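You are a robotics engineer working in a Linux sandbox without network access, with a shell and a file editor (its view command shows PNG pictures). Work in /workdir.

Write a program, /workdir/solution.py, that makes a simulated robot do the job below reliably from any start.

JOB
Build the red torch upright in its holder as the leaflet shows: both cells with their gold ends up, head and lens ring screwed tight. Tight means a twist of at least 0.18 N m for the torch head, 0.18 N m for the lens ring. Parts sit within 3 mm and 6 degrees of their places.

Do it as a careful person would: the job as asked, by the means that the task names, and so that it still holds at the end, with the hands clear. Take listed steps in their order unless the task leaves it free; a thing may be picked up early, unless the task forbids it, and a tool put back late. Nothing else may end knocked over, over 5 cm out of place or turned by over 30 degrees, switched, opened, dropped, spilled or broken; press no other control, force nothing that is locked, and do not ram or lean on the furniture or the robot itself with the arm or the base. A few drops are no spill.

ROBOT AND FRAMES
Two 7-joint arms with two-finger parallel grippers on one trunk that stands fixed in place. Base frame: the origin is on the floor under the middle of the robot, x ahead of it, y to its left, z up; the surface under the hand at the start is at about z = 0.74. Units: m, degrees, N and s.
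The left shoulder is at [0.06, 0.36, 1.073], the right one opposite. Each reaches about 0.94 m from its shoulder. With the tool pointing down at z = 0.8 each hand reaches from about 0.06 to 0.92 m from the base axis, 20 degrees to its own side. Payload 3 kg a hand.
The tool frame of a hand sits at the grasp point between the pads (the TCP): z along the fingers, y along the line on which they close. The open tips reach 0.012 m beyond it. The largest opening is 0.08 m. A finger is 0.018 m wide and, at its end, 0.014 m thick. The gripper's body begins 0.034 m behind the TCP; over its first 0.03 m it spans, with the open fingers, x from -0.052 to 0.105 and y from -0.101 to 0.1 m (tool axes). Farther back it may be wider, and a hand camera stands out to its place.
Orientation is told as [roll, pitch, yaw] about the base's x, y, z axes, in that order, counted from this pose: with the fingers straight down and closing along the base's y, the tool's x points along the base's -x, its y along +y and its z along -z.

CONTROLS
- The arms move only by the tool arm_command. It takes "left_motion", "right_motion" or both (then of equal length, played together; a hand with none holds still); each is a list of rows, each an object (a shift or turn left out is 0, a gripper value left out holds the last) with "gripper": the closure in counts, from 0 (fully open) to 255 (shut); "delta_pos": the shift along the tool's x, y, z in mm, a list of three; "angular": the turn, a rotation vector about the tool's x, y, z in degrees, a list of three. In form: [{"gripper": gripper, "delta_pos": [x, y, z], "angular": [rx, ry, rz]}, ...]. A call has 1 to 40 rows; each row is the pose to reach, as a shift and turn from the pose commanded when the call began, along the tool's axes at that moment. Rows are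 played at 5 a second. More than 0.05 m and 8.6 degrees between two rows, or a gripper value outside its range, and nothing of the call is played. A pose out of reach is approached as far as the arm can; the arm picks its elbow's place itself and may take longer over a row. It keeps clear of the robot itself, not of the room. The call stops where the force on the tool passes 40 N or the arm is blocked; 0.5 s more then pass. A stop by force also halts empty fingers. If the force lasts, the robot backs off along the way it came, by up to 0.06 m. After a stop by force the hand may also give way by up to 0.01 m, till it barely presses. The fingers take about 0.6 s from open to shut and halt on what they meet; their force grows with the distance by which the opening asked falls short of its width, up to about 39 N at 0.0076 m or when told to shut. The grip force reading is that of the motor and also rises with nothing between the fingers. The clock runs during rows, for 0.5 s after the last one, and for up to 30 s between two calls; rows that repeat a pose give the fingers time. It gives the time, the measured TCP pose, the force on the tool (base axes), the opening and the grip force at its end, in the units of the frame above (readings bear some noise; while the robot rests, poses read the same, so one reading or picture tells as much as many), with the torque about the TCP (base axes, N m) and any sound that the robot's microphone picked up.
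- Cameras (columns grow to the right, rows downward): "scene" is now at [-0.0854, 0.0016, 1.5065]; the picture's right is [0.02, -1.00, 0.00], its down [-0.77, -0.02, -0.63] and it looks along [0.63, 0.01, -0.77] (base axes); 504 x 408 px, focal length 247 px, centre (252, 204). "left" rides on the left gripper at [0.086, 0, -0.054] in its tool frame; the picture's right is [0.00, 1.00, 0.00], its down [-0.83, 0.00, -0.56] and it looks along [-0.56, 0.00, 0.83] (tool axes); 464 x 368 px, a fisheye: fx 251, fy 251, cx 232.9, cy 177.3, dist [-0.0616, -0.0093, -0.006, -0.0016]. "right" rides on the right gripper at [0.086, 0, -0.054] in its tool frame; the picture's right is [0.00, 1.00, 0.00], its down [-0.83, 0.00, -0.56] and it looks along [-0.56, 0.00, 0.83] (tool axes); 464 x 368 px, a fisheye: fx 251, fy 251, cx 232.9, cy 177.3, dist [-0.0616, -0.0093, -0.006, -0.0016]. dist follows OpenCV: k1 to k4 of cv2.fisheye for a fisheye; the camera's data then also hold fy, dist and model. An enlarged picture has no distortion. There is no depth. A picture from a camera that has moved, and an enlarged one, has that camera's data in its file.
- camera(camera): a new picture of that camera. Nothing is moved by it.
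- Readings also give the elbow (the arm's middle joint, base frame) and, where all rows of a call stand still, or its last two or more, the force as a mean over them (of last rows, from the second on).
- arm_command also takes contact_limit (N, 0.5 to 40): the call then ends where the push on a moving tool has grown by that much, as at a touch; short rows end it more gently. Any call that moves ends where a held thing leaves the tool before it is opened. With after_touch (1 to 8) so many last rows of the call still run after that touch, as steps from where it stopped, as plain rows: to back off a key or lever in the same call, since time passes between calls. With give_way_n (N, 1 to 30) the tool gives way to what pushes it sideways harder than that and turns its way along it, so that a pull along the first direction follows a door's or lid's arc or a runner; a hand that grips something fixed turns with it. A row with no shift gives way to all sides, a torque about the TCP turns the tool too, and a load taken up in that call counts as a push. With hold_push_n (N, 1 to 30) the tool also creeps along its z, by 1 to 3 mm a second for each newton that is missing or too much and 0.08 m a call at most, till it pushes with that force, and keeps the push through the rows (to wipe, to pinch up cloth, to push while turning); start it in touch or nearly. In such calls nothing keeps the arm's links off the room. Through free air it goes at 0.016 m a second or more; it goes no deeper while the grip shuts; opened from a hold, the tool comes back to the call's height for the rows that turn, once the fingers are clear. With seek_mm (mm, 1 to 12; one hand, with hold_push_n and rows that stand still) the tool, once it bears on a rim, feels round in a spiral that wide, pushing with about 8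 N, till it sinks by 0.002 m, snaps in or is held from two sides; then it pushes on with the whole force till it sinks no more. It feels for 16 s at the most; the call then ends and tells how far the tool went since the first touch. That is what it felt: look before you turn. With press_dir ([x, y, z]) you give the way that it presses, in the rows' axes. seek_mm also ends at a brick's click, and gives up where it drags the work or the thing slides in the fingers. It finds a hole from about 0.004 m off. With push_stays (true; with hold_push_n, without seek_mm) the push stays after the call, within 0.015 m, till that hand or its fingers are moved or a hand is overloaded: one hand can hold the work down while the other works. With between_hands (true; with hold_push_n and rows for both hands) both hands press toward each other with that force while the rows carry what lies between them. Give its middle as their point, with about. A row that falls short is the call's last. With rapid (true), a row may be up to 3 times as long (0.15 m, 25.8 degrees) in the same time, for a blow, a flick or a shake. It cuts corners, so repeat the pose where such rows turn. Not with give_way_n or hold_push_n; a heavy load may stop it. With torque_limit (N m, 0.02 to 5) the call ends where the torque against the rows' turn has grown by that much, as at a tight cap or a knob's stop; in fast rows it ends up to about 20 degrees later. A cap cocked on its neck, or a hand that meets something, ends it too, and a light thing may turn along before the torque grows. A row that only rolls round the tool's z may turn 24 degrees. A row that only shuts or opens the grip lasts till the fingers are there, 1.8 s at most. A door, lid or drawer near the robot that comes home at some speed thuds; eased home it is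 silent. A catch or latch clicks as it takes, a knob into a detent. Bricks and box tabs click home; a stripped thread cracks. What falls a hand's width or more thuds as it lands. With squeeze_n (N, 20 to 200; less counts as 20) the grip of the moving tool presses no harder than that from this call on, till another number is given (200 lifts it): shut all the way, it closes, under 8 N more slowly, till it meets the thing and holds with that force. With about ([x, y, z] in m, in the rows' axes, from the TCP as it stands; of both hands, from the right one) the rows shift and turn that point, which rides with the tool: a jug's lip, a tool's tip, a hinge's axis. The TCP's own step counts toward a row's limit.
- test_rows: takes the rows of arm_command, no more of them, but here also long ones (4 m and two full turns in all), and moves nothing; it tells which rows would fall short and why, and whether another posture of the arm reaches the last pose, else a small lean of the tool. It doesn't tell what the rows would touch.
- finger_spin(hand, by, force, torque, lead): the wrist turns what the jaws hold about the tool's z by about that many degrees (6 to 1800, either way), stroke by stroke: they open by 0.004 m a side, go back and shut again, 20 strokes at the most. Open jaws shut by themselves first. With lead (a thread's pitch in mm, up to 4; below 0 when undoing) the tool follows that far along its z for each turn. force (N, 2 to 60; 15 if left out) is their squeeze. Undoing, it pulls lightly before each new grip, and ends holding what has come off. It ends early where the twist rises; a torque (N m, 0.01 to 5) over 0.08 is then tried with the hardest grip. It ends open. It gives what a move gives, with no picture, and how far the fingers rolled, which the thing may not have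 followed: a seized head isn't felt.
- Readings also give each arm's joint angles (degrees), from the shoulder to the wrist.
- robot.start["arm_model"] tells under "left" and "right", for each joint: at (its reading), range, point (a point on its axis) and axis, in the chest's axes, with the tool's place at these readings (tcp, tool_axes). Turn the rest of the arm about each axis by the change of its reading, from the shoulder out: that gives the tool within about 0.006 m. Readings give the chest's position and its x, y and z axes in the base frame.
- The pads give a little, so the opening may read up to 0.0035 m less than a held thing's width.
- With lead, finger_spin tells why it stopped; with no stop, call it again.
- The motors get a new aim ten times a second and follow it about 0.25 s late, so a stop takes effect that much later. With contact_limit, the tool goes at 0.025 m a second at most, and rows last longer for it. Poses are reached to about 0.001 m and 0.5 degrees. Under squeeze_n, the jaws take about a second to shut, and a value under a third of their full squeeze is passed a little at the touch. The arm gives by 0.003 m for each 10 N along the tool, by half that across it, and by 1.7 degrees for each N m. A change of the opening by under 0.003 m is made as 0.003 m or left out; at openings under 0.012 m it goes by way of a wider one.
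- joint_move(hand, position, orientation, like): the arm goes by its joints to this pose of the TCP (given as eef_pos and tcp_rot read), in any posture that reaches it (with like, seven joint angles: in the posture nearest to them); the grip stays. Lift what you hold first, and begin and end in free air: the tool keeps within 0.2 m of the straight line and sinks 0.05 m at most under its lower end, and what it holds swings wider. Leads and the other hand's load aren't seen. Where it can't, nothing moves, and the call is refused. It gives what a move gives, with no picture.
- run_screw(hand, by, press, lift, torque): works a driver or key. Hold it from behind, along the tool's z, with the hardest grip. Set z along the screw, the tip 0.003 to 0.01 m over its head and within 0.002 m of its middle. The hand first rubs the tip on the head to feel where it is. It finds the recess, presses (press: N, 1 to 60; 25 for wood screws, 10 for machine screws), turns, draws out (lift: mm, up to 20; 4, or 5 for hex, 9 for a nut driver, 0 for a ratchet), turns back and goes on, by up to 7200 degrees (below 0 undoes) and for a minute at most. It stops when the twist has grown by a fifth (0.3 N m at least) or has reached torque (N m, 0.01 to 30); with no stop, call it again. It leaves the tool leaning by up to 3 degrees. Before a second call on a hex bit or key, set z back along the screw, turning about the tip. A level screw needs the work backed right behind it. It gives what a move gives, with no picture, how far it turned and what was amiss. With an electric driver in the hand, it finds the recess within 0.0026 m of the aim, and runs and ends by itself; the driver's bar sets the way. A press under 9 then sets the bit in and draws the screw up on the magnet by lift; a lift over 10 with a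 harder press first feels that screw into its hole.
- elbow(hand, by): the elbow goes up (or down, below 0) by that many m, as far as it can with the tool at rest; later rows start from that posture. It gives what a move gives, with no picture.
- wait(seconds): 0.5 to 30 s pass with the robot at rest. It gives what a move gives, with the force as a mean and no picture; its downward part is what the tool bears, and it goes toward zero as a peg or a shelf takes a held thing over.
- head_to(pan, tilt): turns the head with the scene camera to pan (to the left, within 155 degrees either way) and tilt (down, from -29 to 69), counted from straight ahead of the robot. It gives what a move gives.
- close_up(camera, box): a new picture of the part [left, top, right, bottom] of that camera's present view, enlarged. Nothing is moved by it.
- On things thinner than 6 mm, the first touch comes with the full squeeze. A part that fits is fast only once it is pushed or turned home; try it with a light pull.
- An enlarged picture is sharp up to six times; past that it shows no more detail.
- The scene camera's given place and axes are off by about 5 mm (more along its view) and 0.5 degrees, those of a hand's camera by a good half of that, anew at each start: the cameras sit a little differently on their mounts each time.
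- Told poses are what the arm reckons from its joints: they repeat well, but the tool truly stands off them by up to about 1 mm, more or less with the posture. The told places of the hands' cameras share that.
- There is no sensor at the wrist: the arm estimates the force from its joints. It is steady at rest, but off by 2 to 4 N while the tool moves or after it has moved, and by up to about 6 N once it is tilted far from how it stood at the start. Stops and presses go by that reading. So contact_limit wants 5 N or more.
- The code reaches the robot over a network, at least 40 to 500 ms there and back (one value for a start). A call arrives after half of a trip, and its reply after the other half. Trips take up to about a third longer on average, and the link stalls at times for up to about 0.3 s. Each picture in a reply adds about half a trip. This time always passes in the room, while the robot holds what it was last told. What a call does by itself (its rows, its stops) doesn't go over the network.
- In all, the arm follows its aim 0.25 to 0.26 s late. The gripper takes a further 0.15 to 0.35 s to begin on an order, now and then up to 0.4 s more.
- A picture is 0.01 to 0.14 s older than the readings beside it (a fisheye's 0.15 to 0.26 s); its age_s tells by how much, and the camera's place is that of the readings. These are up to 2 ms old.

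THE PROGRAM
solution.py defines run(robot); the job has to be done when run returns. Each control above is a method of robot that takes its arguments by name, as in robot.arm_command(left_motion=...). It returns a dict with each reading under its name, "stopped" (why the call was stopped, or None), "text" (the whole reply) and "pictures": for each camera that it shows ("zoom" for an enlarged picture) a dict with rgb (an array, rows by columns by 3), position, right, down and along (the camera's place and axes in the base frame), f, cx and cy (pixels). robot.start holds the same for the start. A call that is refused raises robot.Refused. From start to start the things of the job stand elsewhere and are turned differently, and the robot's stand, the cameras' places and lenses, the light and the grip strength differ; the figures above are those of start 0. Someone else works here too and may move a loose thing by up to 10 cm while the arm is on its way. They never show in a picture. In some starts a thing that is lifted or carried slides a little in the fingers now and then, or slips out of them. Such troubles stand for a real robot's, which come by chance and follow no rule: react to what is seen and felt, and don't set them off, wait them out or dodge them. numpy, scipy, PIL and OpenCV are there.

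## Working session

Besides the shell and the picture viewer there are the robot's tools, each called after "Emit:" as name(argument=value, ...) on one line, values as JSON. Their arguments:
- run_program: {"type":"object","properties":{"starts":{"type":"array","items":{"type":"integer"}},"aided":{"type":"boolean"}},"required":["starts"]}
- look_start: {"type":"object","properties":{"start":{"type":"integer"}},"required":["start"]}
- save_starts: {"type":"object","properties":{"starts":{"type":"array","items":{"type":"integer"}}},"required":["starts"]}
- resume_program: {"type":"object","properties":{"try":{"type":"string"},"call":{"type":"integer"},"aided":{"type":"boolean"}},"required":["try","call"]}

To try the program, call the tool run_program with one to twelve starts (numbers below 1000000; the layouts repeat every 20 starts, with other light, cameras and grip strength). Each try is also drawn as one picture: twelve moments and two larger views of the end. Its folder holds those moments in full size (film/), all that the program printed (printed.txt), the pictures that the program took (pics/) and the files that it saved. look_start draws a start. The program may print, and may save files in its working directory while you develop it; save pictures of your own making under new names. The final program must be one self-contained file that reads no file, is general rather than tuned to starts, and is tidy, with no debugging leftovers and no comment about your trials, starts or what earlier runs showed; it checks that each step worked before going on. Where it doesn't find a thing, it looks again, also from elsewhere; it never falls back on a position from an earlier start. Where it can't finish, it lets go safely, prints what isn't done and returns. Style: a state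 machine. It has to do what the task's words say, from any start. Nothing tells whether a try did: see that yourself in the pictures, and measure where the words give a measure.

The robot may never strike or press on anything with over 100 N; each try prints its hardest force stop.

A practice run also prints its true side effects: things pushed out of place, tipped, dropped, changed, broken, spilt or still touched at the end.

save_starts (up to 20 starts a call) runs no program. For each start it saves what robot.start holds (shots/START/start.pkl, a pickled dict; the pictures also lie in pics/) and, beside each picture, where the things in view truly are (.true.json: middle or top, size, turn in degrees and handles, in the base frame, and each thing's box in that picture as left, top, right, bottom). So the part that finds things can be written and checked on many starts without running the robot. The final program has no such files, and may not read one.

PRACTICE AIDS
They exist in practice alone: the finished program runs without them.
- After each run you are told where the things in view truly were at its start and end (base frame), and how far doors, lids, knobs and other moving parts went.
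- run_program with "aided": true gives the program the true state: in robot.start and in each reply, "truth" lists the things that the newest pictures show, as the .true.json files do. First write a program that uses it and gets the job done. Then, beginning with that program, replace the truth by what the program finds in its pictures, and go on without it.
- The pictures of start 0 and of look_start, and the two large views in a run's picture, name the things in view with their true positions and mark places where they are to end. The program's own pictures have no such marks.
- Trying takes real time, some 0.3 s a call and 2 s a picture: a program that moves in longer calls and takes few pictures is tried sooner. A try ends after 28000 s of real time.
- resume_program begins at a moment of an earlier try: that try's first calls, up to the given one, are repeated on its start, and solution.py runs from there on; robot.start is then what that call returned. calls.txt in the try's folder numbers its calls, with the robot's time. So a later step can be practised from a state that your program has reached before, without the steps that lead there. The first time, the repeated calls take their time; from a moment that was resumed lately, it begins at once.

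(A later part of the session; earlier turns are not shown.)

```bash
cd /workdir && wc -l src/*.py dev/*.py && cat src/a_model.py
```

```text
   279 src/a_model.py
   257 src/b_vision.py
   156 src/c_arm.py
    92 src/d_room.py
   453 src/e_job.py
    63 dev/base.py
     6 dev/build.py
    43 dev/cal0.py
    18 dev/col0.py
  1237 dev/core.py
    14 dev/dv.py
    25 dev/exp1.py
    13 dev/mont.py
    55 dev/prof.py
    20 dev/t_det.py
    22 dev/tools.py
    65 dev/vis0.py
    51 dev/x_log.py
    37 dev/x_survey.py
  2906 total
"""Builds the red torch upright in its holder, as a state machine.

Lengths are in metres and angles in degrees, in the robot's base frame, unless a name says otherwise.
"""
import re
from dataclasses import dataclass, field
from enum import Enum, auto
from functools import lru_cache

import cv2
import numpy as np
from scipy.spatial.transform import Rotation

MM = 0.001
UP = np.array([0.0, 0.0, 1.0])
TABLE_Z = 0.74


# ---------------------------------------------------------------------------------------------
# Geometry
# ---------------------------------------------------------------------------------------------

def unit(v):
    return v / (np.linalg.norm(v, axis=-1, keepdims=True) + 1e-12)


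def turn(rotvec):
    """Rotation matrix of a rotation vector in radians."""
    return cv2.Rodrigues(np.asarray(rotvec, float))[0]


def about_z(degrees):
    return turn(np.radians(degrees) * UP)


def wrap(angle, period=360.0):
    return (angle + period / 2) % period - period / 2


def bearing(v):
    return np.degrees(np.arctan2(v[1], v[0]))


@dataclass
class Pose:
    """A rigid frame. For a part: the middle of its underside, with z along its axis."""
    at: np.ndarray
    axes: np.ndarray = field(default_factory=lambda: np.eye(3))

    @property
    def axis(self):
        return self.axes[:, 2]

    def __call__(self, points):
        return np.asarray(points) @ self.axes.T + self.at

    def __mul__(self, other):
        return Pose(self(other.at), self.axes @ other.axes)

    def inverse(self):
        return Pose(-self.at @ self.axes, self.axes.T)

    def along(self, height):
        return self.at + height * self.axis


def least_squares(residuals, x, scale, sigma, steps=3):
    """Robust Gauss-Newton fit; sigma is the spread of a prior that draws x toward zero."""
    x = np.array(x, float)
    for _ in range(steps):
        r = residuals(x)
        jacobian = np.array([(residuals(x + 1e-6 * e) - r) / 1e-6 for e in np.eye(len(x))]).T
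        weighted = jacobian / ((1 + (r / scale) ** 2) ** 2 * scale ** 2)[:, None]
        x -= np.linalg.solve(weighted.T @ jacobian + np.diag(sigma ** -2.0), weighted.T @ r + x / sigma ** 2)
    return x


# ---------------------------------------------------------------------------------------------
# The things of the job
# ---------------------------------------------------------------------------------------------

TABLE, RED, GOLD, BLUE, BLACK, LIGHT, MIRROR = range(7)
NOTHING = -1


class Shape:
    """A turned part. Its profile lists (radius mm, height mm, colour up to the next point)."""

    def __init__(self, name, profile, surround=5 * MM):
        self.name, self.surround = name, surround
        self.points = np.array([p[:2] for p in profile], float) * MM
        self.colours = np.array([p[2] for p in profile[:-1]])
        self.radius, self.height = self.points.max(axis=0)

    def hull(self):
        """Points on the outside, for outlines and clearances."""
        a = np.linspace(0, 2 * np.pi, 16, endpoint=False)
        return np.vstack([np.c_[r * np.cos(a), r * np.sin(a), 0 * a + z] for r, z in self.points])

    def cast(self, origins, rays):
        """Distance and colour of what each ray meets first, in the part's own frame."""
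        (r0, z0), (r1, z1) = self.points[:-1].T, self.points[1:].T
        o, d = np.broadcast_arrays(origins, rays)
        oz, dz = o[:, 2:], d[:, 2:]
        oo, od, dd = ((u[:, :2] * v[:, :2]).sum(1)[:, None] for u, v in ((o, o), (o, d), (d, d)))
        flat = np.abs(z1 - z0) < 1e-6
        slope = (r1 - r0) / np.where(flat, 1, z1 - z0)
        base, gain = r0 + slope * (oz - z0), slope * dz
        a, b, c = dd - gain ** 2, od - base * gain, oo - base ** 2
        with np.errstate(all='ignore'):
            t = (z0 - oz) / dz
            r = np.sqrt(oo + 2 * od * t + dd * t * t)
            best = np.where(flat & ((r - r0) * (r - r1) <= 0), t, np.inf)
            for sign in (-1, 1):
                t = (-b + sign * np.sqrt(b * b - a * c)) / a
                z = oz + t * dz
                best = np.where(~flat & ((z - z0) * (z - z1) <= 0) & (t < best), t, best)
        distance = best.min(1)
        return distance, np.where(np.isfinite(distance), self.colours[best.argmin(1)], NOTHING)

    @lru_cache(maxsize=None)
    def template(self, slant):
        """Surface points, their colours and surrounding points, seen from +x at that angle to the axis."""
        s, c = np.sin(np.radians(slant)), np.cos(np.radians(slant))
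        toward, across, side = np.array([s, 0, c]), np.array([c, 0, -s]), np.array([0.0, 1, 0])
        step = self.radius / 14
        half = np.hypot(self.radius, self.height / 2) + self.surround + 2 * step
        u, v = np.meshgrid(*[np.arange(-int(half / step), int(half / step) + 1) * step] * 2)
        plane = self.height / 2 * UP + u.reshape(-1, 1) * across + v.reshape(-1, 1) * side
        distance, colour = self.cast(plane + toward, -toward)
        outside = (colour == NOTHING).reshape(u.shape).astype(np.uint8)
        away = cv2.distanceTransform(outside, cv2.DIST_L2, 5).ravel() * step
        pick = np.random.default_rng(0).permutation
        on = pick(np.flatnonzero((colour != NOTHING) & (colour != MIRROR)))[:110]
        around = pick(np.flatnonzero(np.abs(away - self.surround) < step * 0.7))[:40]
        return plane[on] + toward * (1 - distance[on, None]), colour[on], plane[around]

    def edges(self, eye):
        """The colour borders and outlines that show from eye: points, tangents and the colours at both sides."""
        points, tangents = [], []
        for r, z in self.points[self.points[:, 0] > 2 * MM]:
            a = np.linspace(0, 2 * np.pi, int(r * 3600), endpoint=False)
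            points.append(np.c_[r * np.cos(a), r * np.sin(a), np.full(len(a), z)])
            tangents.append(np.c_[-np.sin(a), np.cos(a), 0 * a])
        for (r0, z0), (r1, z1) in zip(self.points[:-1], self.points[1:]):
            if abs(z1 - z0) < 3 * MM:
                continue
            cosine = (r0 + (r1 - r0) / (z1 - z0) * (eye[2] - z0)) / (np.hypot(*eye[:2]) + 1e-9)
            for sign in (-1, 1) if abs(cosine) < 1 else ():
                a = np.arctan2(eye[1], eye[0]) + sign * np.arccos(cosine)
                ends = [[r * np.cos(a), r * np.sin(a), z] for r, z in ((r0, z0), (r1, z1))]
                line, tangent = along_line(*ends, 2 * MM)
                points.append(line)
                tangents.append(tangent)
        points, tangents = np.vstack(points), np.vstack(tangents)
        normals = unit(np.cross(points - eye, tangents))
        reach = np.linalg.norm(points - eye, axis=1)
        near = [self.cast(eye, unit(points + s * 0.03 * MM * normals - eye)) for s in (-1, 1)]
        wide = [self.cast(eye, unit(points + s * 0.4 * MM * normals - eye))[1] for s in (-1, 1)]
        slack = 1.5 * MM / np.maximum(np.linalg.norm(np.cross(unit(points - eye), tangents), axis=1), 0.1)
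        keep = (np.abs(np.minimum(near[0][0], near[1][0]) - reach) < slack) & (near[0][1] != near[1][1])
        keep &= (near[0][1] == wide[0]) & (near[1][1] == wide[1])
        sides = np.c_[wide[0], wide[1]]
        sides[sides == MIRROR] = NOTHING
        keep &= sides.max(1) != NOTHING
        return Edges(points, tangents, sides)[keep]


@dataclass
class Edges:
    """Points on edges; sides holds the colours before and after each, along (line of sight x tangent)."""
    points: np.ndarray
    tangents: np.ndarray
    sides: np.ndarray

    def __getitem__(self, which):
        return Edges(self.points[which], self.tangents[which], self.sides[which])

    def __add__(self, other):
        return Edges(*(np.vstack(pair) for pair in zip(vars(self).values(), vars(other).values())))


class Barrel(Shape):
    """A turned part on a hexagonal foot. Two flats of the foot face along x."""

    def edges(self, eye):
        turned = super().edges(eye)
        turned = turned[(turned.points[:, 2] > 27 * MM) | (turned.sides.min(1) != NOTHING)]
        flats = [about_z(a)[:, 0] for a in range(0, 360, 60)]
        low, high = 1 * MM * UP, 25 * MM * UP
        lines = []
        for flat, following in zip(flats, flats[1:] + flats[:1]):
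            facing = eye @ flat > FOOT_APOTHEM
            first, last = (FOOT_APOTHEM / np.cos(np.pi / 6) * about_z(a) @ flat for a in (-30, 30))
            for start, end, other in ((first + low, last + low, eye[2] < 0), (first + high, last + high, eye[2] > 0),
                                      (last + low, last + high, eye @ following > FOOT_APOTHEM)):
                if facing != other:
                    lines.append(along_line(start, end, 1 * MM))
        points, tangents = (np.vstack(part) for part in zip(*lines))
        outward = (np.cross(points - eye, tangents) * (points - (low + high) / 2)).sum(1) > 0
        foot = Edges(points, tangents, np.where(outward[:, None], [BLACK, NOTHING], [NOTHING, BLACK]))
        return turned + foot[~np.isin(self.cast(eye, unit(points - eye))[1], (RED, LIGHT))]


def along_line(start, end, spacing):
    """Evenly spaced points between two ends, and the line's direction at each."""
    start, end = np.array(start, float), np.array(end, float)
    count = max(1, int(np.linalg.norm(end - start) / spacing))
    share = np.arange(1, count + 1)[:, None] / (count + 1)
    return start + share * (end - start), np.tile(unit(end - start), (count, 1))


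FOOT_APOTHEM = 17.5 * MM
BARREL = Barrel('barrel', [(0, 0, BLACK), (18.3, 0, BLACK), (18.3, 26, BLACK), (16.4, 26, RED), (16.4, 126, LIGHT),
                           (15.9, 126.1, LIGHT), (15.9, 135.3, LIGHT), (15.2, 136, LIGHT), (13.9, 136, BLACK),
                           (13.9, 28, BLACK), (0, 28, None)])
CELL = Shape('cell', [(0, 0, LIGHT), (10.5, 0, BLUE), (12.9, 0, BLUE), (13, 34, GOLD), (13, 47.5, GOLD),
                      (12, 48.5, GOLD), (10.5, 48.7, LIGHT), (3, 48.7, LIGHT), (3, 50, LIGHT), (0, 50, None)])
LAMP = Shape('lamp insert', [(0, 0, GOLD), (12, 0, GOLD), (13, 1, GOLD), (13, 7, GOLD), (15.3, 7, GOLD),
                             (15.3, 16.3, GOLD), (14.5, 17, GOLD), (9, 17, LIGHT), (9, 18, LIGHT), (2.5, 18, MIRROR),
                             (2.5, 20, MIRROR), (0, 20, None)])
HEAD = Shape('head', [(13, 20, RED), (16.5, 20, RED), (16.5, 0, RED), (19.2, 0, RED), (19.2, 20, RED), (25, 33, RED),
                      (25, 44, RED), (24, 44, LIGHT), (24, 50.3, LIGHT), (23.3, 51, LIGHT), (22.2, 51, LIGHT),
                      (21.4, 50.2, RED), (21.4, 33, RED), (13, 22, RED), (13, 20, None)])
CUP = Shape('mirror cup', [(5.5, 0, LIGHT), (9, 0, MIRROR), (20.7, 19, MIRROR), (20.7, 28, MIRROR), (23.5, 28, MIRROR),
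                           (23.5, 36, LIGHT), (21, 36, LIGHT), (19.5, 19, LIGHT), (5.5, 1, LIGHT), (5.5, 0, None)])
RING = Shape('lens ring', [(24.7, 0, BLACK), (27.6, 0, BLACK), (27.6, 18, BLACK), (21, 18, BLACK), (21, 15, BLACK),
                           (24.7, 15, BLACK), (24.7, 0, None)])
HOLDER = Shape('holder', [(42, 0, BLUE), (42, 10, BLUE), (26.5, 10, LIGHT), (26.5, 34, LIGHT), (18.8, 34, MIRROR),
                          (18.8, 10, MIRROR), (0, 10, None)], surround=30 * MM)


@dataclass(eq=False)
class Thing:
    shape: Shape
    pose: Pose

    @property
    def middle(self):
        return self.pose.along(self.shape.height / 2)

    @property
    def hull(self):
        return self.pose(self.shape.hull())

    def overlaps(self, other):
        def core(thing):
            half = max(thing.shape.height / 2 - thing.shape.radius, 0)
            return (thing.middle + np.linspace(-half, half, 7)[:, None] * thing.pose.axis)[:, :2]

        apart = np.linalg.norm(core(self)[:, None] - core(other), axis=-1).min()
        return apart < 0.7 * (self.shape.radius + other.shape.radius)


@dataclass
class Step:
    """One step of the leaflet. Heights in the torch are those of the part's underside, above the table."""
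    shape: Shape
    grip: float                 # the grasp point's height on the part
    width: float                # the opening that holds it
    mouth: float                # where it meets what has been built so far
    seat: float                 # where it comes to rest
    thread: float = 0.0         # how far screwing takes it on from there
    sunk: bool = False          # the fingers can't follow it past the mouth

    @property
    def home(self):
        return self.seat - self.thread


STEPS = [Step(BARREL, grip=0.122, width=0.0325, mouth=0.034, seat=0.010),
         Step(CELL, grip=0.043, width=0.0255, mouth=0.146, seat=0.038, sunk=True),
         Step(CELL, grip=0.043, width=0.0255, mouth=0.146, seat=0.088, sunk=True),
         Step(LAMP, grip=0.019, width=0.030, mouth=0.146, seat=0.139, sunk=True),
         Step(HEAD, grip=0.041, width=0.0495, mouth=0.159, seat=0.1405, thread=0.0045),
         Step(CUP, grip=0.036, width=0.0467, mouth=0.187, seat=0.159, sunk=True),
         Step(RING, grip=0.016, width=0.0552, mouth=0.195, seat=0.1845, thread=0.0045)]
PITCH_MM = 1.5
TIGHT_TWIST = 0.3
```

```bash
cd /workdir && cat src/b_vision.py
```

```text
# ---------------------------------------------------------------------------------------------
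# Seeing
# ---------------------------------------------------------------------------------------------

TABLE_TINT = np.array([0.88, 1.0, 0.86])
CELL_SIZE = 4 * MM
GRID = np.stack(np.meshgrid(np.arange(0.2, 1.1, CELL_SIZE), np.arange(-0.7, 0.85, CELL_SIZE), [TABLE_Z],
                            indexing='ij'), axis=-1)[:, :, 0]


def ramp(x, zero, one):
    return np.clip((x - zero) / (one - zero), 0, 1)


def colour_shares(image):
    """How well each pixel of a balanced image fits each of the named colours, from 0 to 1."""
    logs = np.log(image + 0.08)
    a, b, value = logs[..., 0] - logs[..., 1], logs[..., 2] - logs[..., 1], image.max(axis=-1)
    table = ramp(np.hypot(a + 0.12, b + 0.14), 0.13, 0.07) * ramp(value, 0.4, 0.55) * ramp(value, 1.55, 1.35)
    red = ramp(a, 0.15, 0.5) * ramp(b, -0.5, -0.3)
    gold = ramp(b, -0.25, -0.5) * ramp(a, -0.15, -0.05) * ramp(a, 0.5, 0.35)
    blue = ramp(b - a, 0.12, 0.3)
    black = ramp(value, 0.55, 0.38) * (1 - blue)
    light = np.maximum(ramp(a, -0.1, -0.04) * ramp(value, 0.6, 0.9), ramp(value, 1.2, 1.4)) * (1 - red) * (1 - gold)
    return np.dstack([table, red, gold, blue, black, light]).astype(np.float32)


class View:
    """A picture with its camera. mount is the camera's shift and turn from where the robot says it is."""

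    def __init__(self, picture, mount=np.zeros(6)):
        u, _, vt = np.linalg.svd(np.c_[picture['right'], picture['down'], picture['along']])
        self.told = Pose(np.array(picture['position'], float), u @ vt)
        self.focal = np.array([picture['f'], picture.get('fy') or picture['f']])
        self.middle = np.array([picture['cx'], picture['cy']]) - 0.5
        self.lens = picture['dist'] if picture.get('model') == 'fisheye' else None
        self.image = cv2.GaussianBlur(picture['rgb'].astype(np.float32), (0, 0), 0.8)
        self.size = np.array(self.image.shape[1::-1])
        self.hidden = np.zeros(self.image.shape[:2], np.uint8)
        self.remount(mount)

    def remount(self, mount):
        self.camera = self.told * Pose(mount[:3], turn(mount[3:]))
        self.eye = self.camera.at

    def balance(self, table_colour):
        self.image *= (TABLE_TINT / table_colour).astype(np.float32)
        self.shares = colour_shares(self.image)

    def table_colour(self):
        pixels = self.project(GRID[50:140, 100:260].reshape(-1, 3))
        return np.median(self.sample(self.image, pixels[self.shows(pixels)]), axis=0)

    def bare_table(self):
        """Mask of the open table. Clear plastic shows only by a faint blue cast."""
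        table = (self.shares[..., TABLE] > 0.5).astype(np.float32)
        cast = np.log(cv2.GaussianBlur(self.image, (0, 0), 1.5) + 0.08) @ np.float32([-0.4, -0.6, 1])
        usual = cv2.GaussianBlur(cast * table, (0, 0), 30) / (cv2.GaussianBlur(table, (0, 0), 30) + 1e-6)
        _, labels, stats, _ = cv2.connectedComponentsWithStats(((table > 0) & (cast - usual < 0.018)).astype(np.uint8))
        return (labels > 0) & (stats[labels, cv2.CC_STAT_AREA] > 1500)

    def project(self, points):
        d = (points - self.eye) @ self.camera.axes
        if self.lens is None:
            return self.middle + self.focal * d[..., :2] / np.maximum(d[..., 2:], MM)
        r = np.linalg.norm(d[..., :2], axis=-1, keepdims=True) + 1e-12
        angle = np.minimum(np.arctan2(r, d[..., 2:]), 1.3)
        angle = angle * np.polyval([*self.lens[::-1], 1], angle ** 2)
        return self.middle + self.focal * angle * d[..., :2] / r

    def sample(self, layer, pixels):
        column, row = np.moveaxis(np.clip(np.rint(pixels), 0, self.size - 1).astype(int), -1, 0)
        return layer[row, column]

    def shows(self, pixels):
        inside = ((pixels > 1) & (pixels < self.size - 2)).all(axis=-1)
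        if self.lens is not None:
            inside &= np.linalg.norm(pixels - self.middle, axis=-1) < 0.92 * self.focal[0]
        return inside & (self.sample(self.hidden, pixels) == 0)

    def outline(self, points, grow=0):
        """Mask of the pixels that the convex hull of the points covers."""
        mask = np.zeros_like(self.hidden)
        hull = cv2.convexHull(np.clip(np.rint(self.project(points)), -5000, 5000).astype(np.int32))
        cv2.fillConvexPoly(mask, hull, 1)
        return cv2.polylines(mask, [hull], True, 1, 2 * grow + 1)

    def match(self, shape, middles, axes, on_table=True):
        """How well the shape fits the picture at each middle and axis (0 to 1), and how much of it is in view."""
        toward = unit(self.eye - middles)
        cosine = (toward * axes).sum(1)
        slants = (np.rint(np.degrees(np.arccos(np.clip(cosine, -1, 1))) / 6) * 6).astype(int)
        first = unit(toward - cosine[:, None] * axes + 1e-9)
        frames = np.stack([first, np.cross(axes, first), axes], axis=1)
        fit, seen = np.zeros((2, len(middles)))
        for slant in np.unique(slants):
            which = slants == slant
            on, colours, around = shape.template(slant)
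            pixels = self.project((np.vstack([on, around]) - shape.height / 2 * UP) @ frames[which]
                                  + middles[which, None])
            shown = self.shows(pixels)
            shares = self.sample(self.shares, pixels) * shown[..., None]
            body, rim = np.arange(len(on)), np.arange(len(on), pixels.shape[1])
            parts = [(body[colours == c], c) for c in np.unique(colours)]
            weights = np.array([shown[:, points].sum(1) for points, _ in parts])
            means = np.array([shares[:, points, c].sum(1) for points, c in parts]) / np.maximum(weights, 1)
            inside = np.exp((np.sqrt(weights) * np.log(0.03 + means)).sum(0) / np.maximum(np.sqrt(weights).sum(0), 1))
            clear = (shares[:, rim, TABLE].sum(1) + 1) / (shown[:, rim].sum(1) + 2)
            fit[which], seen[which] = inside * (clear if on_table else 1), shown.mean(1)
        return fit, seen


def match(views, shape, middles, axes):
    """The fit of a shape over all views that show most of it; 0 where none does."""
    fits, seen = np.moveaxis([view.match(shape, middles, axes) for view in views], 1, 0)
    weights = ramp(seen, 0.5, 0.9)
    mean = (fits * weights).sum(0) / np.maximum(weights.sum(0), 1)
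    return (mean + (fits * weights).max(0)) / 2


def search(views, shape, spots, rests):
    """The best places of a shape among the spots, in any of its rests (height of the middle, axis), best first."""
    found = []
    for height, axis in rests:
        middles = spots + height * UP
        busy = np.zeros(len(spots), bool)
        for view in views:
            wall = middles + 0.8 * shape.radius * unit((view.eye - middles) * [1, 1, 0])
            for pixels in (view.project(middles), view.project(wall)):
                busy |= view.shows(pixels) & (view.sample(view.shares, pixels)[:, TABLE] < 0.5)
        middles = middles[busy]
        fits = match(views, shape, middles, np.tile(axis, (len(middles), 1)))
        while len(fits) and fits.max() > 0.15:
            best = fits.argmax()
            found.append((fits[best], Pose(middles[best] - shape.height / 2 * axis, frame_along(axis))))
            fits[np.linalg.norm(middles - middles[best], axis=1) < 25 * MM] = 0
    return sorted(found, key=lambda item: -item[0])


def frame_along(axis):
    """Axes with z along the axis and y level."""
    tilt = np.arccos(np.clip(axis[2], -1, 1))
    return about_z(bearing(axis) if abs(axis[2]) < 1 else 0) @ turn([0, tilt, 0])


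def find_edges(view, edges, pose, reach):
    """Looks up to reach pixels across each edge point; gives the pixels, the normals and which were found."""
    points, tangents = pose(edges.points), edges.tangents @ pose.axes.T
    pixels = view.project(points)
    normals = unit(view.project(points + 0.1 * MM * unit(np.cross(points - view.eye, tangents))) - pixels)
    offsets = np.arange(-np.ceil(reach) - 3, np.ceil(reach) + 3.1, 0.5)
    line = (pixels[:, None] + offsets[:, None] * normals[:, None]).astype(np.float32)
    colours = cv2.remap(view.image, line[..., 0], line[..., 1], cv2.INTER_LINEAR, borderMode=cv2.BORDER_REPLICATE)
    cues = colour_shares(colours)
    cues[..., LIGHT] = 2 * colours.min(axis=-1)
    cues[..., BLACK] = -np.log(colours.max(axis=-1) + 0.05)
    rise = cues[:, 10:] - cues[:, :-10]
    rows = np.arange(len(points))
    known = edges.sides != NOTHING
    likely = sum(known[:, i, None] * ramp(sign * rise[rows, :, edges.sides[:, i]], 0.05, 0.4)
                 for i, sign in enumerate((-1, 1))) / known.sum(1)[:, None]
    slope = np.linalg.norm(colours[:, 6:-2] - colours[:, 2:-6], axis=-1)
    before, here, after = slope[:, :-2], slope[:, 1:-1], slope[:, 2:]
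    offsets = offsets[5:-5]
    merit = (here >= before) & (here > after) & (here > 0.06) & (likely > 0.3)
    merit = merit * likely * np.sqrt(here) * np.exp(-0.5 * (offsets / reach) ** 2)
    best = rows, merit.argmax(1)
    bend = np.minimum(before[best] - 2 * here[best] + after[best], -1e-6)
    offset = offsets[best[1]] + 0.5 * np.clip(0.5 * (before[best] - after[best]) / bend, -1, 1)
    return pixels + offset[:, None] * normals, normals, (merit[best] > 0) & view.shows(pixels)


def fit_pose(view, edges_from, pose, frame, sigma, reaches=(3.0, 1.5, 0.8, 0.5)):
    """Moves a pose onto the edges in the picture, by shifts and turns in frame with the given spreads.

    Gives the new pose and the share of its edge points in view that lie on an edge.
    """
    start = frame.inverse() * pose
    per_mm = view.focal[0] * MM / np.linalg.norm(pose.at - view.eye)

    def moved(x):
        return frame * Pose(x[:3], turn(x[3:])) * start

    def misses(x):
        return ((view.project(moved(x)(edges.points)) - pixels) * normals).sum(1)[found]

    x = np.zeros(6)
    for reach in reaches:
        edges = edges_from(moved(x).inverse()(view.eye))
        pixels, normals, found = find_edges(view, edges, moved(x), max(reach * per_mm, 2))
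        x = least_squares(misses, x, max(0.4 * reach * per_mm, 1), sigma)
    in_view = view.shows(view.project(moved(x)(edges.points))).sum()
    return moved(x), (np.abs(misses(x)) < max(0.5 * per_mm, 1.2)).sum() / max(in_view, 50)


def holder_edges(eye):
    """The top faces of the holder's six walls and its two bolts. Two of the walls face along x."""
    inner, top, lip, outer, half = 17.8 * MM, 34 * MM, 32 * MM, 26.1 * MM, 11.6 * MM
    wall = [([outer, -half, top], [outer, half, top]), ([inner, 0.577 * inner, lip], [inner, -0.577 * inner, lip]),
            ([outer, half, top], [21 * MM, half, top]), ([21 * MM, -half, top], [outer, -half, top])]
    lines = [along_line(about_z(a) @ start, about_z(a) @ end, 1.5 * MM) for a in range(0, 360, 60)
             for start, end in wall]
    a = np.linspace(0, 2 * np.pi, 20, endpoint=False)
    for y in (-57 * MM, 57 * MM):
        lines.append((np.c_[4.6 * MM * np.cos(a), y + 4.6 * MM * np.sin(a), 0 * a + 6 * MM],
                      np.c_[-np.sin(a), np.cos(a), 0 * a]))
    points, tangents = (np.vstack(part) for part in zip(*lines))
    return Edges(points, tangents, np.tile([LIGHT, NOTHING], (len(points), 1)))


def rough_holder(view, guess, yaws):
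    """The place and turn near the guess at which the holder's edges have the most contrast."""
    edges, brightness = holder_edges(None), view.image.min(axis=-1)
    inward = 0.8 * MM * np.cross(UP, edges.tangents)
    steps = np.arange(-14, 14.1, 1.0) * MM
    shifts = np.array([[[x, y, 0]] for x in steps for y in steps])
    best = (-np.inf, guess)
    for yaw in yaws:
        pose = Pose(guess.at, about_z(yaw))
        inside, outside = (view.sample(brightness, view.project(pose(edges.points + s * inward) + shifts))
                           for s in (1, -1))
        contrast = np.clip(inside - outside, -0.3, 0.4).mean(1)
        if contrast.max() > best[0]:
            best = (contrast.max(), Pose(guess.at + shifts[contrast.argmax(), 0], pose.axes))
    return best[1]


def calibrate(views, guess):
    """The camera's mount and the holder's pose from several views of the holder, and how well they agree."""
    edges, sightings, yaws = holder_edges(None), [], np.arange(-90, 90, 6)
    for view in views:
        pose = rough_holder(view, guess, yaws)
        sigma = np.array([5 * MM] * 3 + [0.01, 0.01, 0.1])
        pose, share = fit_pose(view, holder_edges, pose, pose, sigma, (1.5, 1.0, 0.6))
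        if share > 0.45:
            sightings.append((view, *find_edges(view, edges, pose, 2.5)))
            guess, yaws = Pose(np.r_[pose.at[:2], TABLE_Z], about_z(bearing(pose.axes[:, 0]))), [bearing(pose.axes[:, 0])]
    if len(sightings) < 3:
        return None

    def holder(x):
        return guess * Pose(x[6:9], turn(x[9] * UP))

    def misses(x):
        result = []
        for view, pixels, normals, found in sightings:
            view.remount(x[:6])
            result.append(((view.project(holder(x)(edges.points)) - pixels) * normals).sum(1)[found])
        return np.concatenate(result)

    x = np.zeros(10)
    sigma = np.array([2 * MM] * 3 + [0.004] * 3 + [0.02, 0.02, 0.1 * MM, 0.1])
    for scale in (60, 15, 5, 2, 1):
        x = least_squares(misses, x, scale, sigma)
    return x[:6], holder(x), np.median(np.abs(misses(x)))
```

```bash
cd /workdir && cat src/c_arm.py src/d_room.py
```

```text
# ---------------------------------------------------------------------------------------------
# The arms
# ---------------------------------------------------------------------------------------------

FINGERS_DOWN = np.diag([-1.0, 1.0, -1.0])
FULL_GAP = 0.08
CAMERA_TILT = np.radians(34.25)
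CAMERA = Pose(np.array([0.086, 0.0, -0.054]), turn([0, -CAMERA_TILT, 0]) @ about_z(90))


@dataclass
class Stance:
    """A tool pose whose fingers close along a level line. The yaw is not wrapped, since the wrist has ends."""
    at: np.ndarray
    yaw: float = 0.0
    tilt: float = 0.0

    @property
    def pose(self):
        return Pose(np.array(self.at), about_z(self.yaw) @ turn([0, np.radians(self.tilt), 0]) @ FINGERS_DOWN)

    def shifted(self, shift):
        return Stance(self.at + shift, self.yaw, self.tilt)

    def at_height(self, z):
        return Stance(np.r_[self.at[:2], z], self.yaw, self.tilt)

    def toward(self, other, step=0.045, turn_step=8.0):
        """Evenly spaced stances up to and with the other one."""
        way, yaw, tilt = other.at - self.at, other.yaw - self.yaw, other.tilt - self.tilt
        count = int(max(np.linalg.norm(way) / step, np.hypot(yaw, tilt) / turn_step)) + 1
        return [Stance(self.at + way * s, self.yaw + yaw * s, self.tilt + tilt * s)
                for s in np.arange(1, count + 1) / count]


class Arm:
    """One arm with its gripper and camera. Its places are those in which its camera's pictures agree."""

    def __init__(self, robot, hand):
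        self.robot, self.hand = robot, hand
        self.side = 1 if hand == 'left' else -1
        self.reply = robot.start
        self.shoulder = np.array(robot.start['chest position']) + robot.start['arm_model'][hand]['point'][0]
        self.offset = np.zeros(3)
        self.mount = np.zeros(6)
        self.table_colour = None
        self.holder = None
        self.lens = robot.start['pictures'][hand]

    def reading(self, name):
        return self.reply[f'{self.hand}_{name}']

    @property
    def gap(self):
        return self.reading('finger_gap')

    @property
    def tool(self):
        turned = Rotation.from_euler('xyz', self.reading('tcp_rot'), degrees=True).as_matrix()
        return Pose(self.reading('eef_pos') + self.offset, turned @ FINGERS_DOWN)

    @property
    def stance(self):
        tool = self.tool
        yaw = bearing(tool.axes[:, 1]) - 90
        by_wrist = bearing(tool.at - self.shoulder) + self.side * self.reading('joint angles')[6]
        fingers = about_z(-yaw) @ tool.axis
        return Stance(tool.at, by_wrist + wrap(yaw - by_wrist), np.degrees(np.arctan2(-fingers[0], -fingers[2])))

    def spare_reach(self, stance):
        """How much farther the arm could stretch in this stance; below 0 where it can't take it."""
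        wrist_turn = self.side * (stance.yaw - bearing(stance.at - self.shoulder))
        if not -190 < wrist_turn < 100:
            return -1.0
        axis = stance.pose.axis
        way = stance.at - 0.2068 * axis - self.shoulder
        lengthwise = way @ axis
        return 0.695 - np.hypot(lengthwise, np.linalg.norm(way - lengthwise * axis) - 0.088)

    def rows(self, path):
        inverse = self.tool.inverse()
        steps = [inverse * stance.pose for stance in path]
        return [{'delta_pos': (step.at / MM).tolist(),
                 'angular': Rotation.from_matrix(step.axes).as_rotvec(degrees=True).tolist()} for step in steps]

    def command(self, rows, **options):
        self.reply = self.robot.arm_command(**{f'{self.hand}_motion': rows}, **options)
        return self.reply['stopped']

    def follow(self, path, gap=None, **options):
        """Plays a list of closely spaced stances; gives the reason if it was stopped."""
        while path:
            yaw = self.stance.yaw
            count = next((i for i, s in enumerate(path) if i == 40 or abs(s.yaw - yaw) > 160), len(path))
            rows, path = self.rows(path[:count]), path[count:]
            if gap is not None:
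                rows[0]['gripper'] = counts(gap)
            if self.command(rows, **options):
                return self.reply['stopped']
        return None

    def move(self, goal, step=0.045, **options):
        return self.follow(self.stance.toward(goal, step), **options)

    def grip(self, gap, **options):
        return self.command([{'gripper': counts(gap)}], **options)

    def view(self, picture):
        view = View(picture, self.mount)
        self.offset = (view.told * CAMERA.inverse()).at - self.reading('eef_pos')
        view.tool = self.tool
        body = [box((0.02, 0.024), (y, y + 0.02), (-0.08, -0.034)) for y in np.arange(0, 0.11, 0.02)]
        for block in finger_blocks(self.gap) + body:
            for sign in (-1, 1):
                view.hidden |= view.outline(view.tool(block * [1, sign, 1]), 3)
        if self.table_colour is None:
            self.table_colour = view.table_colour()
        view.balance(self.table_colour)
        return view

    def look(self):
        return self.view(self.robot.camera(camera=self.hand)['pictures'][self.hand])

    def zoom(self, points, margin):
        """An enlarged picture that takes in the points with that margin around them."""
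        wide = View(self.lens)
        wide.told = self.tool * CAMERA
        wide.remount(self.mount)
        points = np.atleast_2d(points)
        pixels = wide.project(points)
        spread = (wide.focal[0] * margin / np.linalg.norm(points - wide.eye, axis=1))[:, None]
        low, high = (pixels - spread).min(0), (pixels + spread).max(0)
        half = np.clip((high - low).max() / 2, 30, 170)
        middle = np.clip((low + high) / 2, half, wide.size - half)
        reply = self.robot.close_up(camera=self.hand, box=[int(v) for v in (*(middle - half), *(middle + half))])
        return self.view(reply['pictures']['zoom'])


def counts(gap):
    return int(round(255 * np.clip(1 - gap / FULL_GAP, 0, 1)))


def box(xs, ys, zs, spacing=np.inf):
    """A lattice of points that fills a box; its corners alone if no spacing is given."""
    lines = [np.linspace(low, high, 2 + int((high - low) / spacing)) for low, high in (xs, ys, zs)]
    return np.stack(np.meshgrid(*lines), axis=-1).reshape(-1, 3)


def finger_blocks(gap, spacing=np.inf):
    """The pad and the shank of the finger on the tool's +y side."""
    inner = gap / 2
    return [box((-0.010, 0.010), (inner, inner + 0.014), (-0.008, 0.012), spacing),
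            box((-0.011, 0.011), (inner + 0.006, inner + 0.021), (-0.018, -0.006), spacing),
            box((-0.012, 0.012), (inner + 0.010, inner + 0.028), (-0.034, -0.016), spacing)]


# ---------------------------------------------------------------------------------------------
# Keeping clear
# ---------------------------------------------------------------------------------------------

LEVELS = 86
CEILING = TABLE_Z + 0.34


def grid_index(points):
    index = np.rint((np.asarray(points)[..., :2] - GRID[0, 0, :2]) / CELL_SIZE).astype(int)
    return tuple(np.moveaxis(np.clip(index, 0, np.array(GRID.shape[:2]) - 1), -1, 0))


def chart(views, things):
    """Heights of all that is neither table nor one of the things.

    What stands there is taken to rise toward the back like a leaflet; left of the table is the wall.
    """
    free, covered, blocked = np.zeros((3, *GRID.shape[:2]), bool)
    for view in views:
        pixels = view.project(GRID)
        shown, table = view.shows(pixels), view.sample(view.bare_table(), pixels)
        outlines = sum(view.outline(thing.hull, 3) for thing in things)
        explained = view.sample(outlines, pixels) > 0
        free |= shown & table
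        covered |= shown & explained
        blocked |= shown & ~table & ~explained
    for thing in things:
        spread = 0.085 if thing.shape is HOLDER else thing.shape.radius + 8 * MM
        free |= np.linalg.norm((GRID - thing.middle)[..., :2], axis=-1) < spread
    free = (free | covered & ~blocked).astype(np.uint8)
    free = cv2.morphologyEx(free, cv2.MORPH_CLOSE, np.ones((3, 3)))
    _, labels, stats, _ = cv2.connectedComponentsWithStats(cv2.morphologyEx(free, cv2.MORPH_OPEN, np.ones((5, 5))))
    free = labels == 1 + stats[1:, cv2.CC_STAT_AREA].argmax()
    rows = np.arange(len(free))[:, None]
    last_free = np.maximum.accumulate(np.where(free, rows, -1), axis=0)
    heights = np.where(free | (last_free < 0), 0, np.minimum(0.09 + 2.6 * (rows - last_free) * CELL_SIZE, 0.275))
    heights[:, np.flatnonzero(free.any(axis=0))[-1]:] = np.inf
    return heights


class Room:
    """The clearance at any point, from a chart of heights and the things that stand among them."""

    def __init__(self, heights, things):
        heights = heights.copy()
        blocks = [thing.hull for thing in things if thing.shape is not HOLDER]
        for holder in (thing for thing in things if thing.shape is HOLDER):
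            blocks += [holder.hull[holder.hull[:, 2] > TABLE_Z + 0.02], holder.pose(HOLDER_PLATE)]
        for points in blocks:
            cells = np.rint((points[:, 1::-1] - GRID[0, 0, 1::-1]) / CELL_SIZE * 8).astype(np.int32)
            mask = cv2.fillConvexPoly(np.zeros(heights.shape, np.uint8), cv2.convexHull(cells), 1, shift=3)
            heights = np.maximum(heights, mask * (points[:, 2].max() - TABLE_Z))
        self.space = np.empty((LEVELS, *heights.shape), np.float32)
        below = np.inf
        for level in range(LEVELS):
            open_here = (heights <= level * CELL_SIZE).astype(np.uint8)
            beside = np.maximum(cv2.distanceTransform(open_here, cv2.DIST_L2, 5) - 0.5, 0) * CELL_SIZE
            self.space[level] = below = np.minimum(beside, below + CELL_SIZE)

    def clearance(self, points):
        levels = np.clip((points[:, 2] - TABLE_Z) // CELL_SIZE, 0, LEVELS - 1).astype(int)
        return float(self.space[(levels, *grid_index(points))].min())

    def around(self, arm, stance, gap, load=None):
        """The least clearance of the hand, the wrist and a load that is given as points in the tool's frame."""
        tool = stance.pose
        hand = tool(hand_points(round(gap, 3)))
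        if hand[:, 2].min() < TABLE_Z + 1.5 * MM or tool(HAND_BODY)[:, 2].min() < TABLE_Z + 6 * MM:
            return 0.0
        inward = arm.shoulder - tool.at
        wrist = tool.along(-0.2068) + 0.088 * unit(inward - inward @ tool.axis * tool.axis)
        forearm = wrist + np.arange(0, 0.25, 0.06)[:, None, None] * unit(arm.shoulder + 0.25 * UP - wrist) + 0.06 * BALL
        return self.clearance(np.vstack([hand, forearm.reshape(-1, 3)] + ([] if load is None else [tool(load)])))


HOLDER_PLATE = box((-0.05, 0.04), (-0.068, 0.068), (0, 0.010))
BALL = unit(box((-1, 1), (-1, 1), (-1, 1), 0.6))
HAND_BODY = np.vstack([box((-0.022, 0.022), (-0.102, 0.102), (-0.10, -0.034), 0.012),
                       box((-0.052, -0.028), (-0.018, 0.018), (-0.08, -0.04), 0.012),
                       box((0.075, 0.113), (-0.016, 0.016), (-0.082, -0.044), 0.012),
                       box((0.022, 0.075), (-0.016, 0.016), (-0.10, -0.06), 0.012),
                       box((-0.04, 0.04), (-0.10, 0.10), (-0.145, -0.105), 0.02),
                       box((-0.046, 0.046), (-0.046, 0.046), (-0.27, -0.105), 0.025)])


@lru_cache(maxsize=None)
def hand_points(gap):
    finger = np.vstack(finger_blocks(gap, 0.007))
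    return np.vstack([HAND_BODY, finger, finger * [1, -1, 1]])
```

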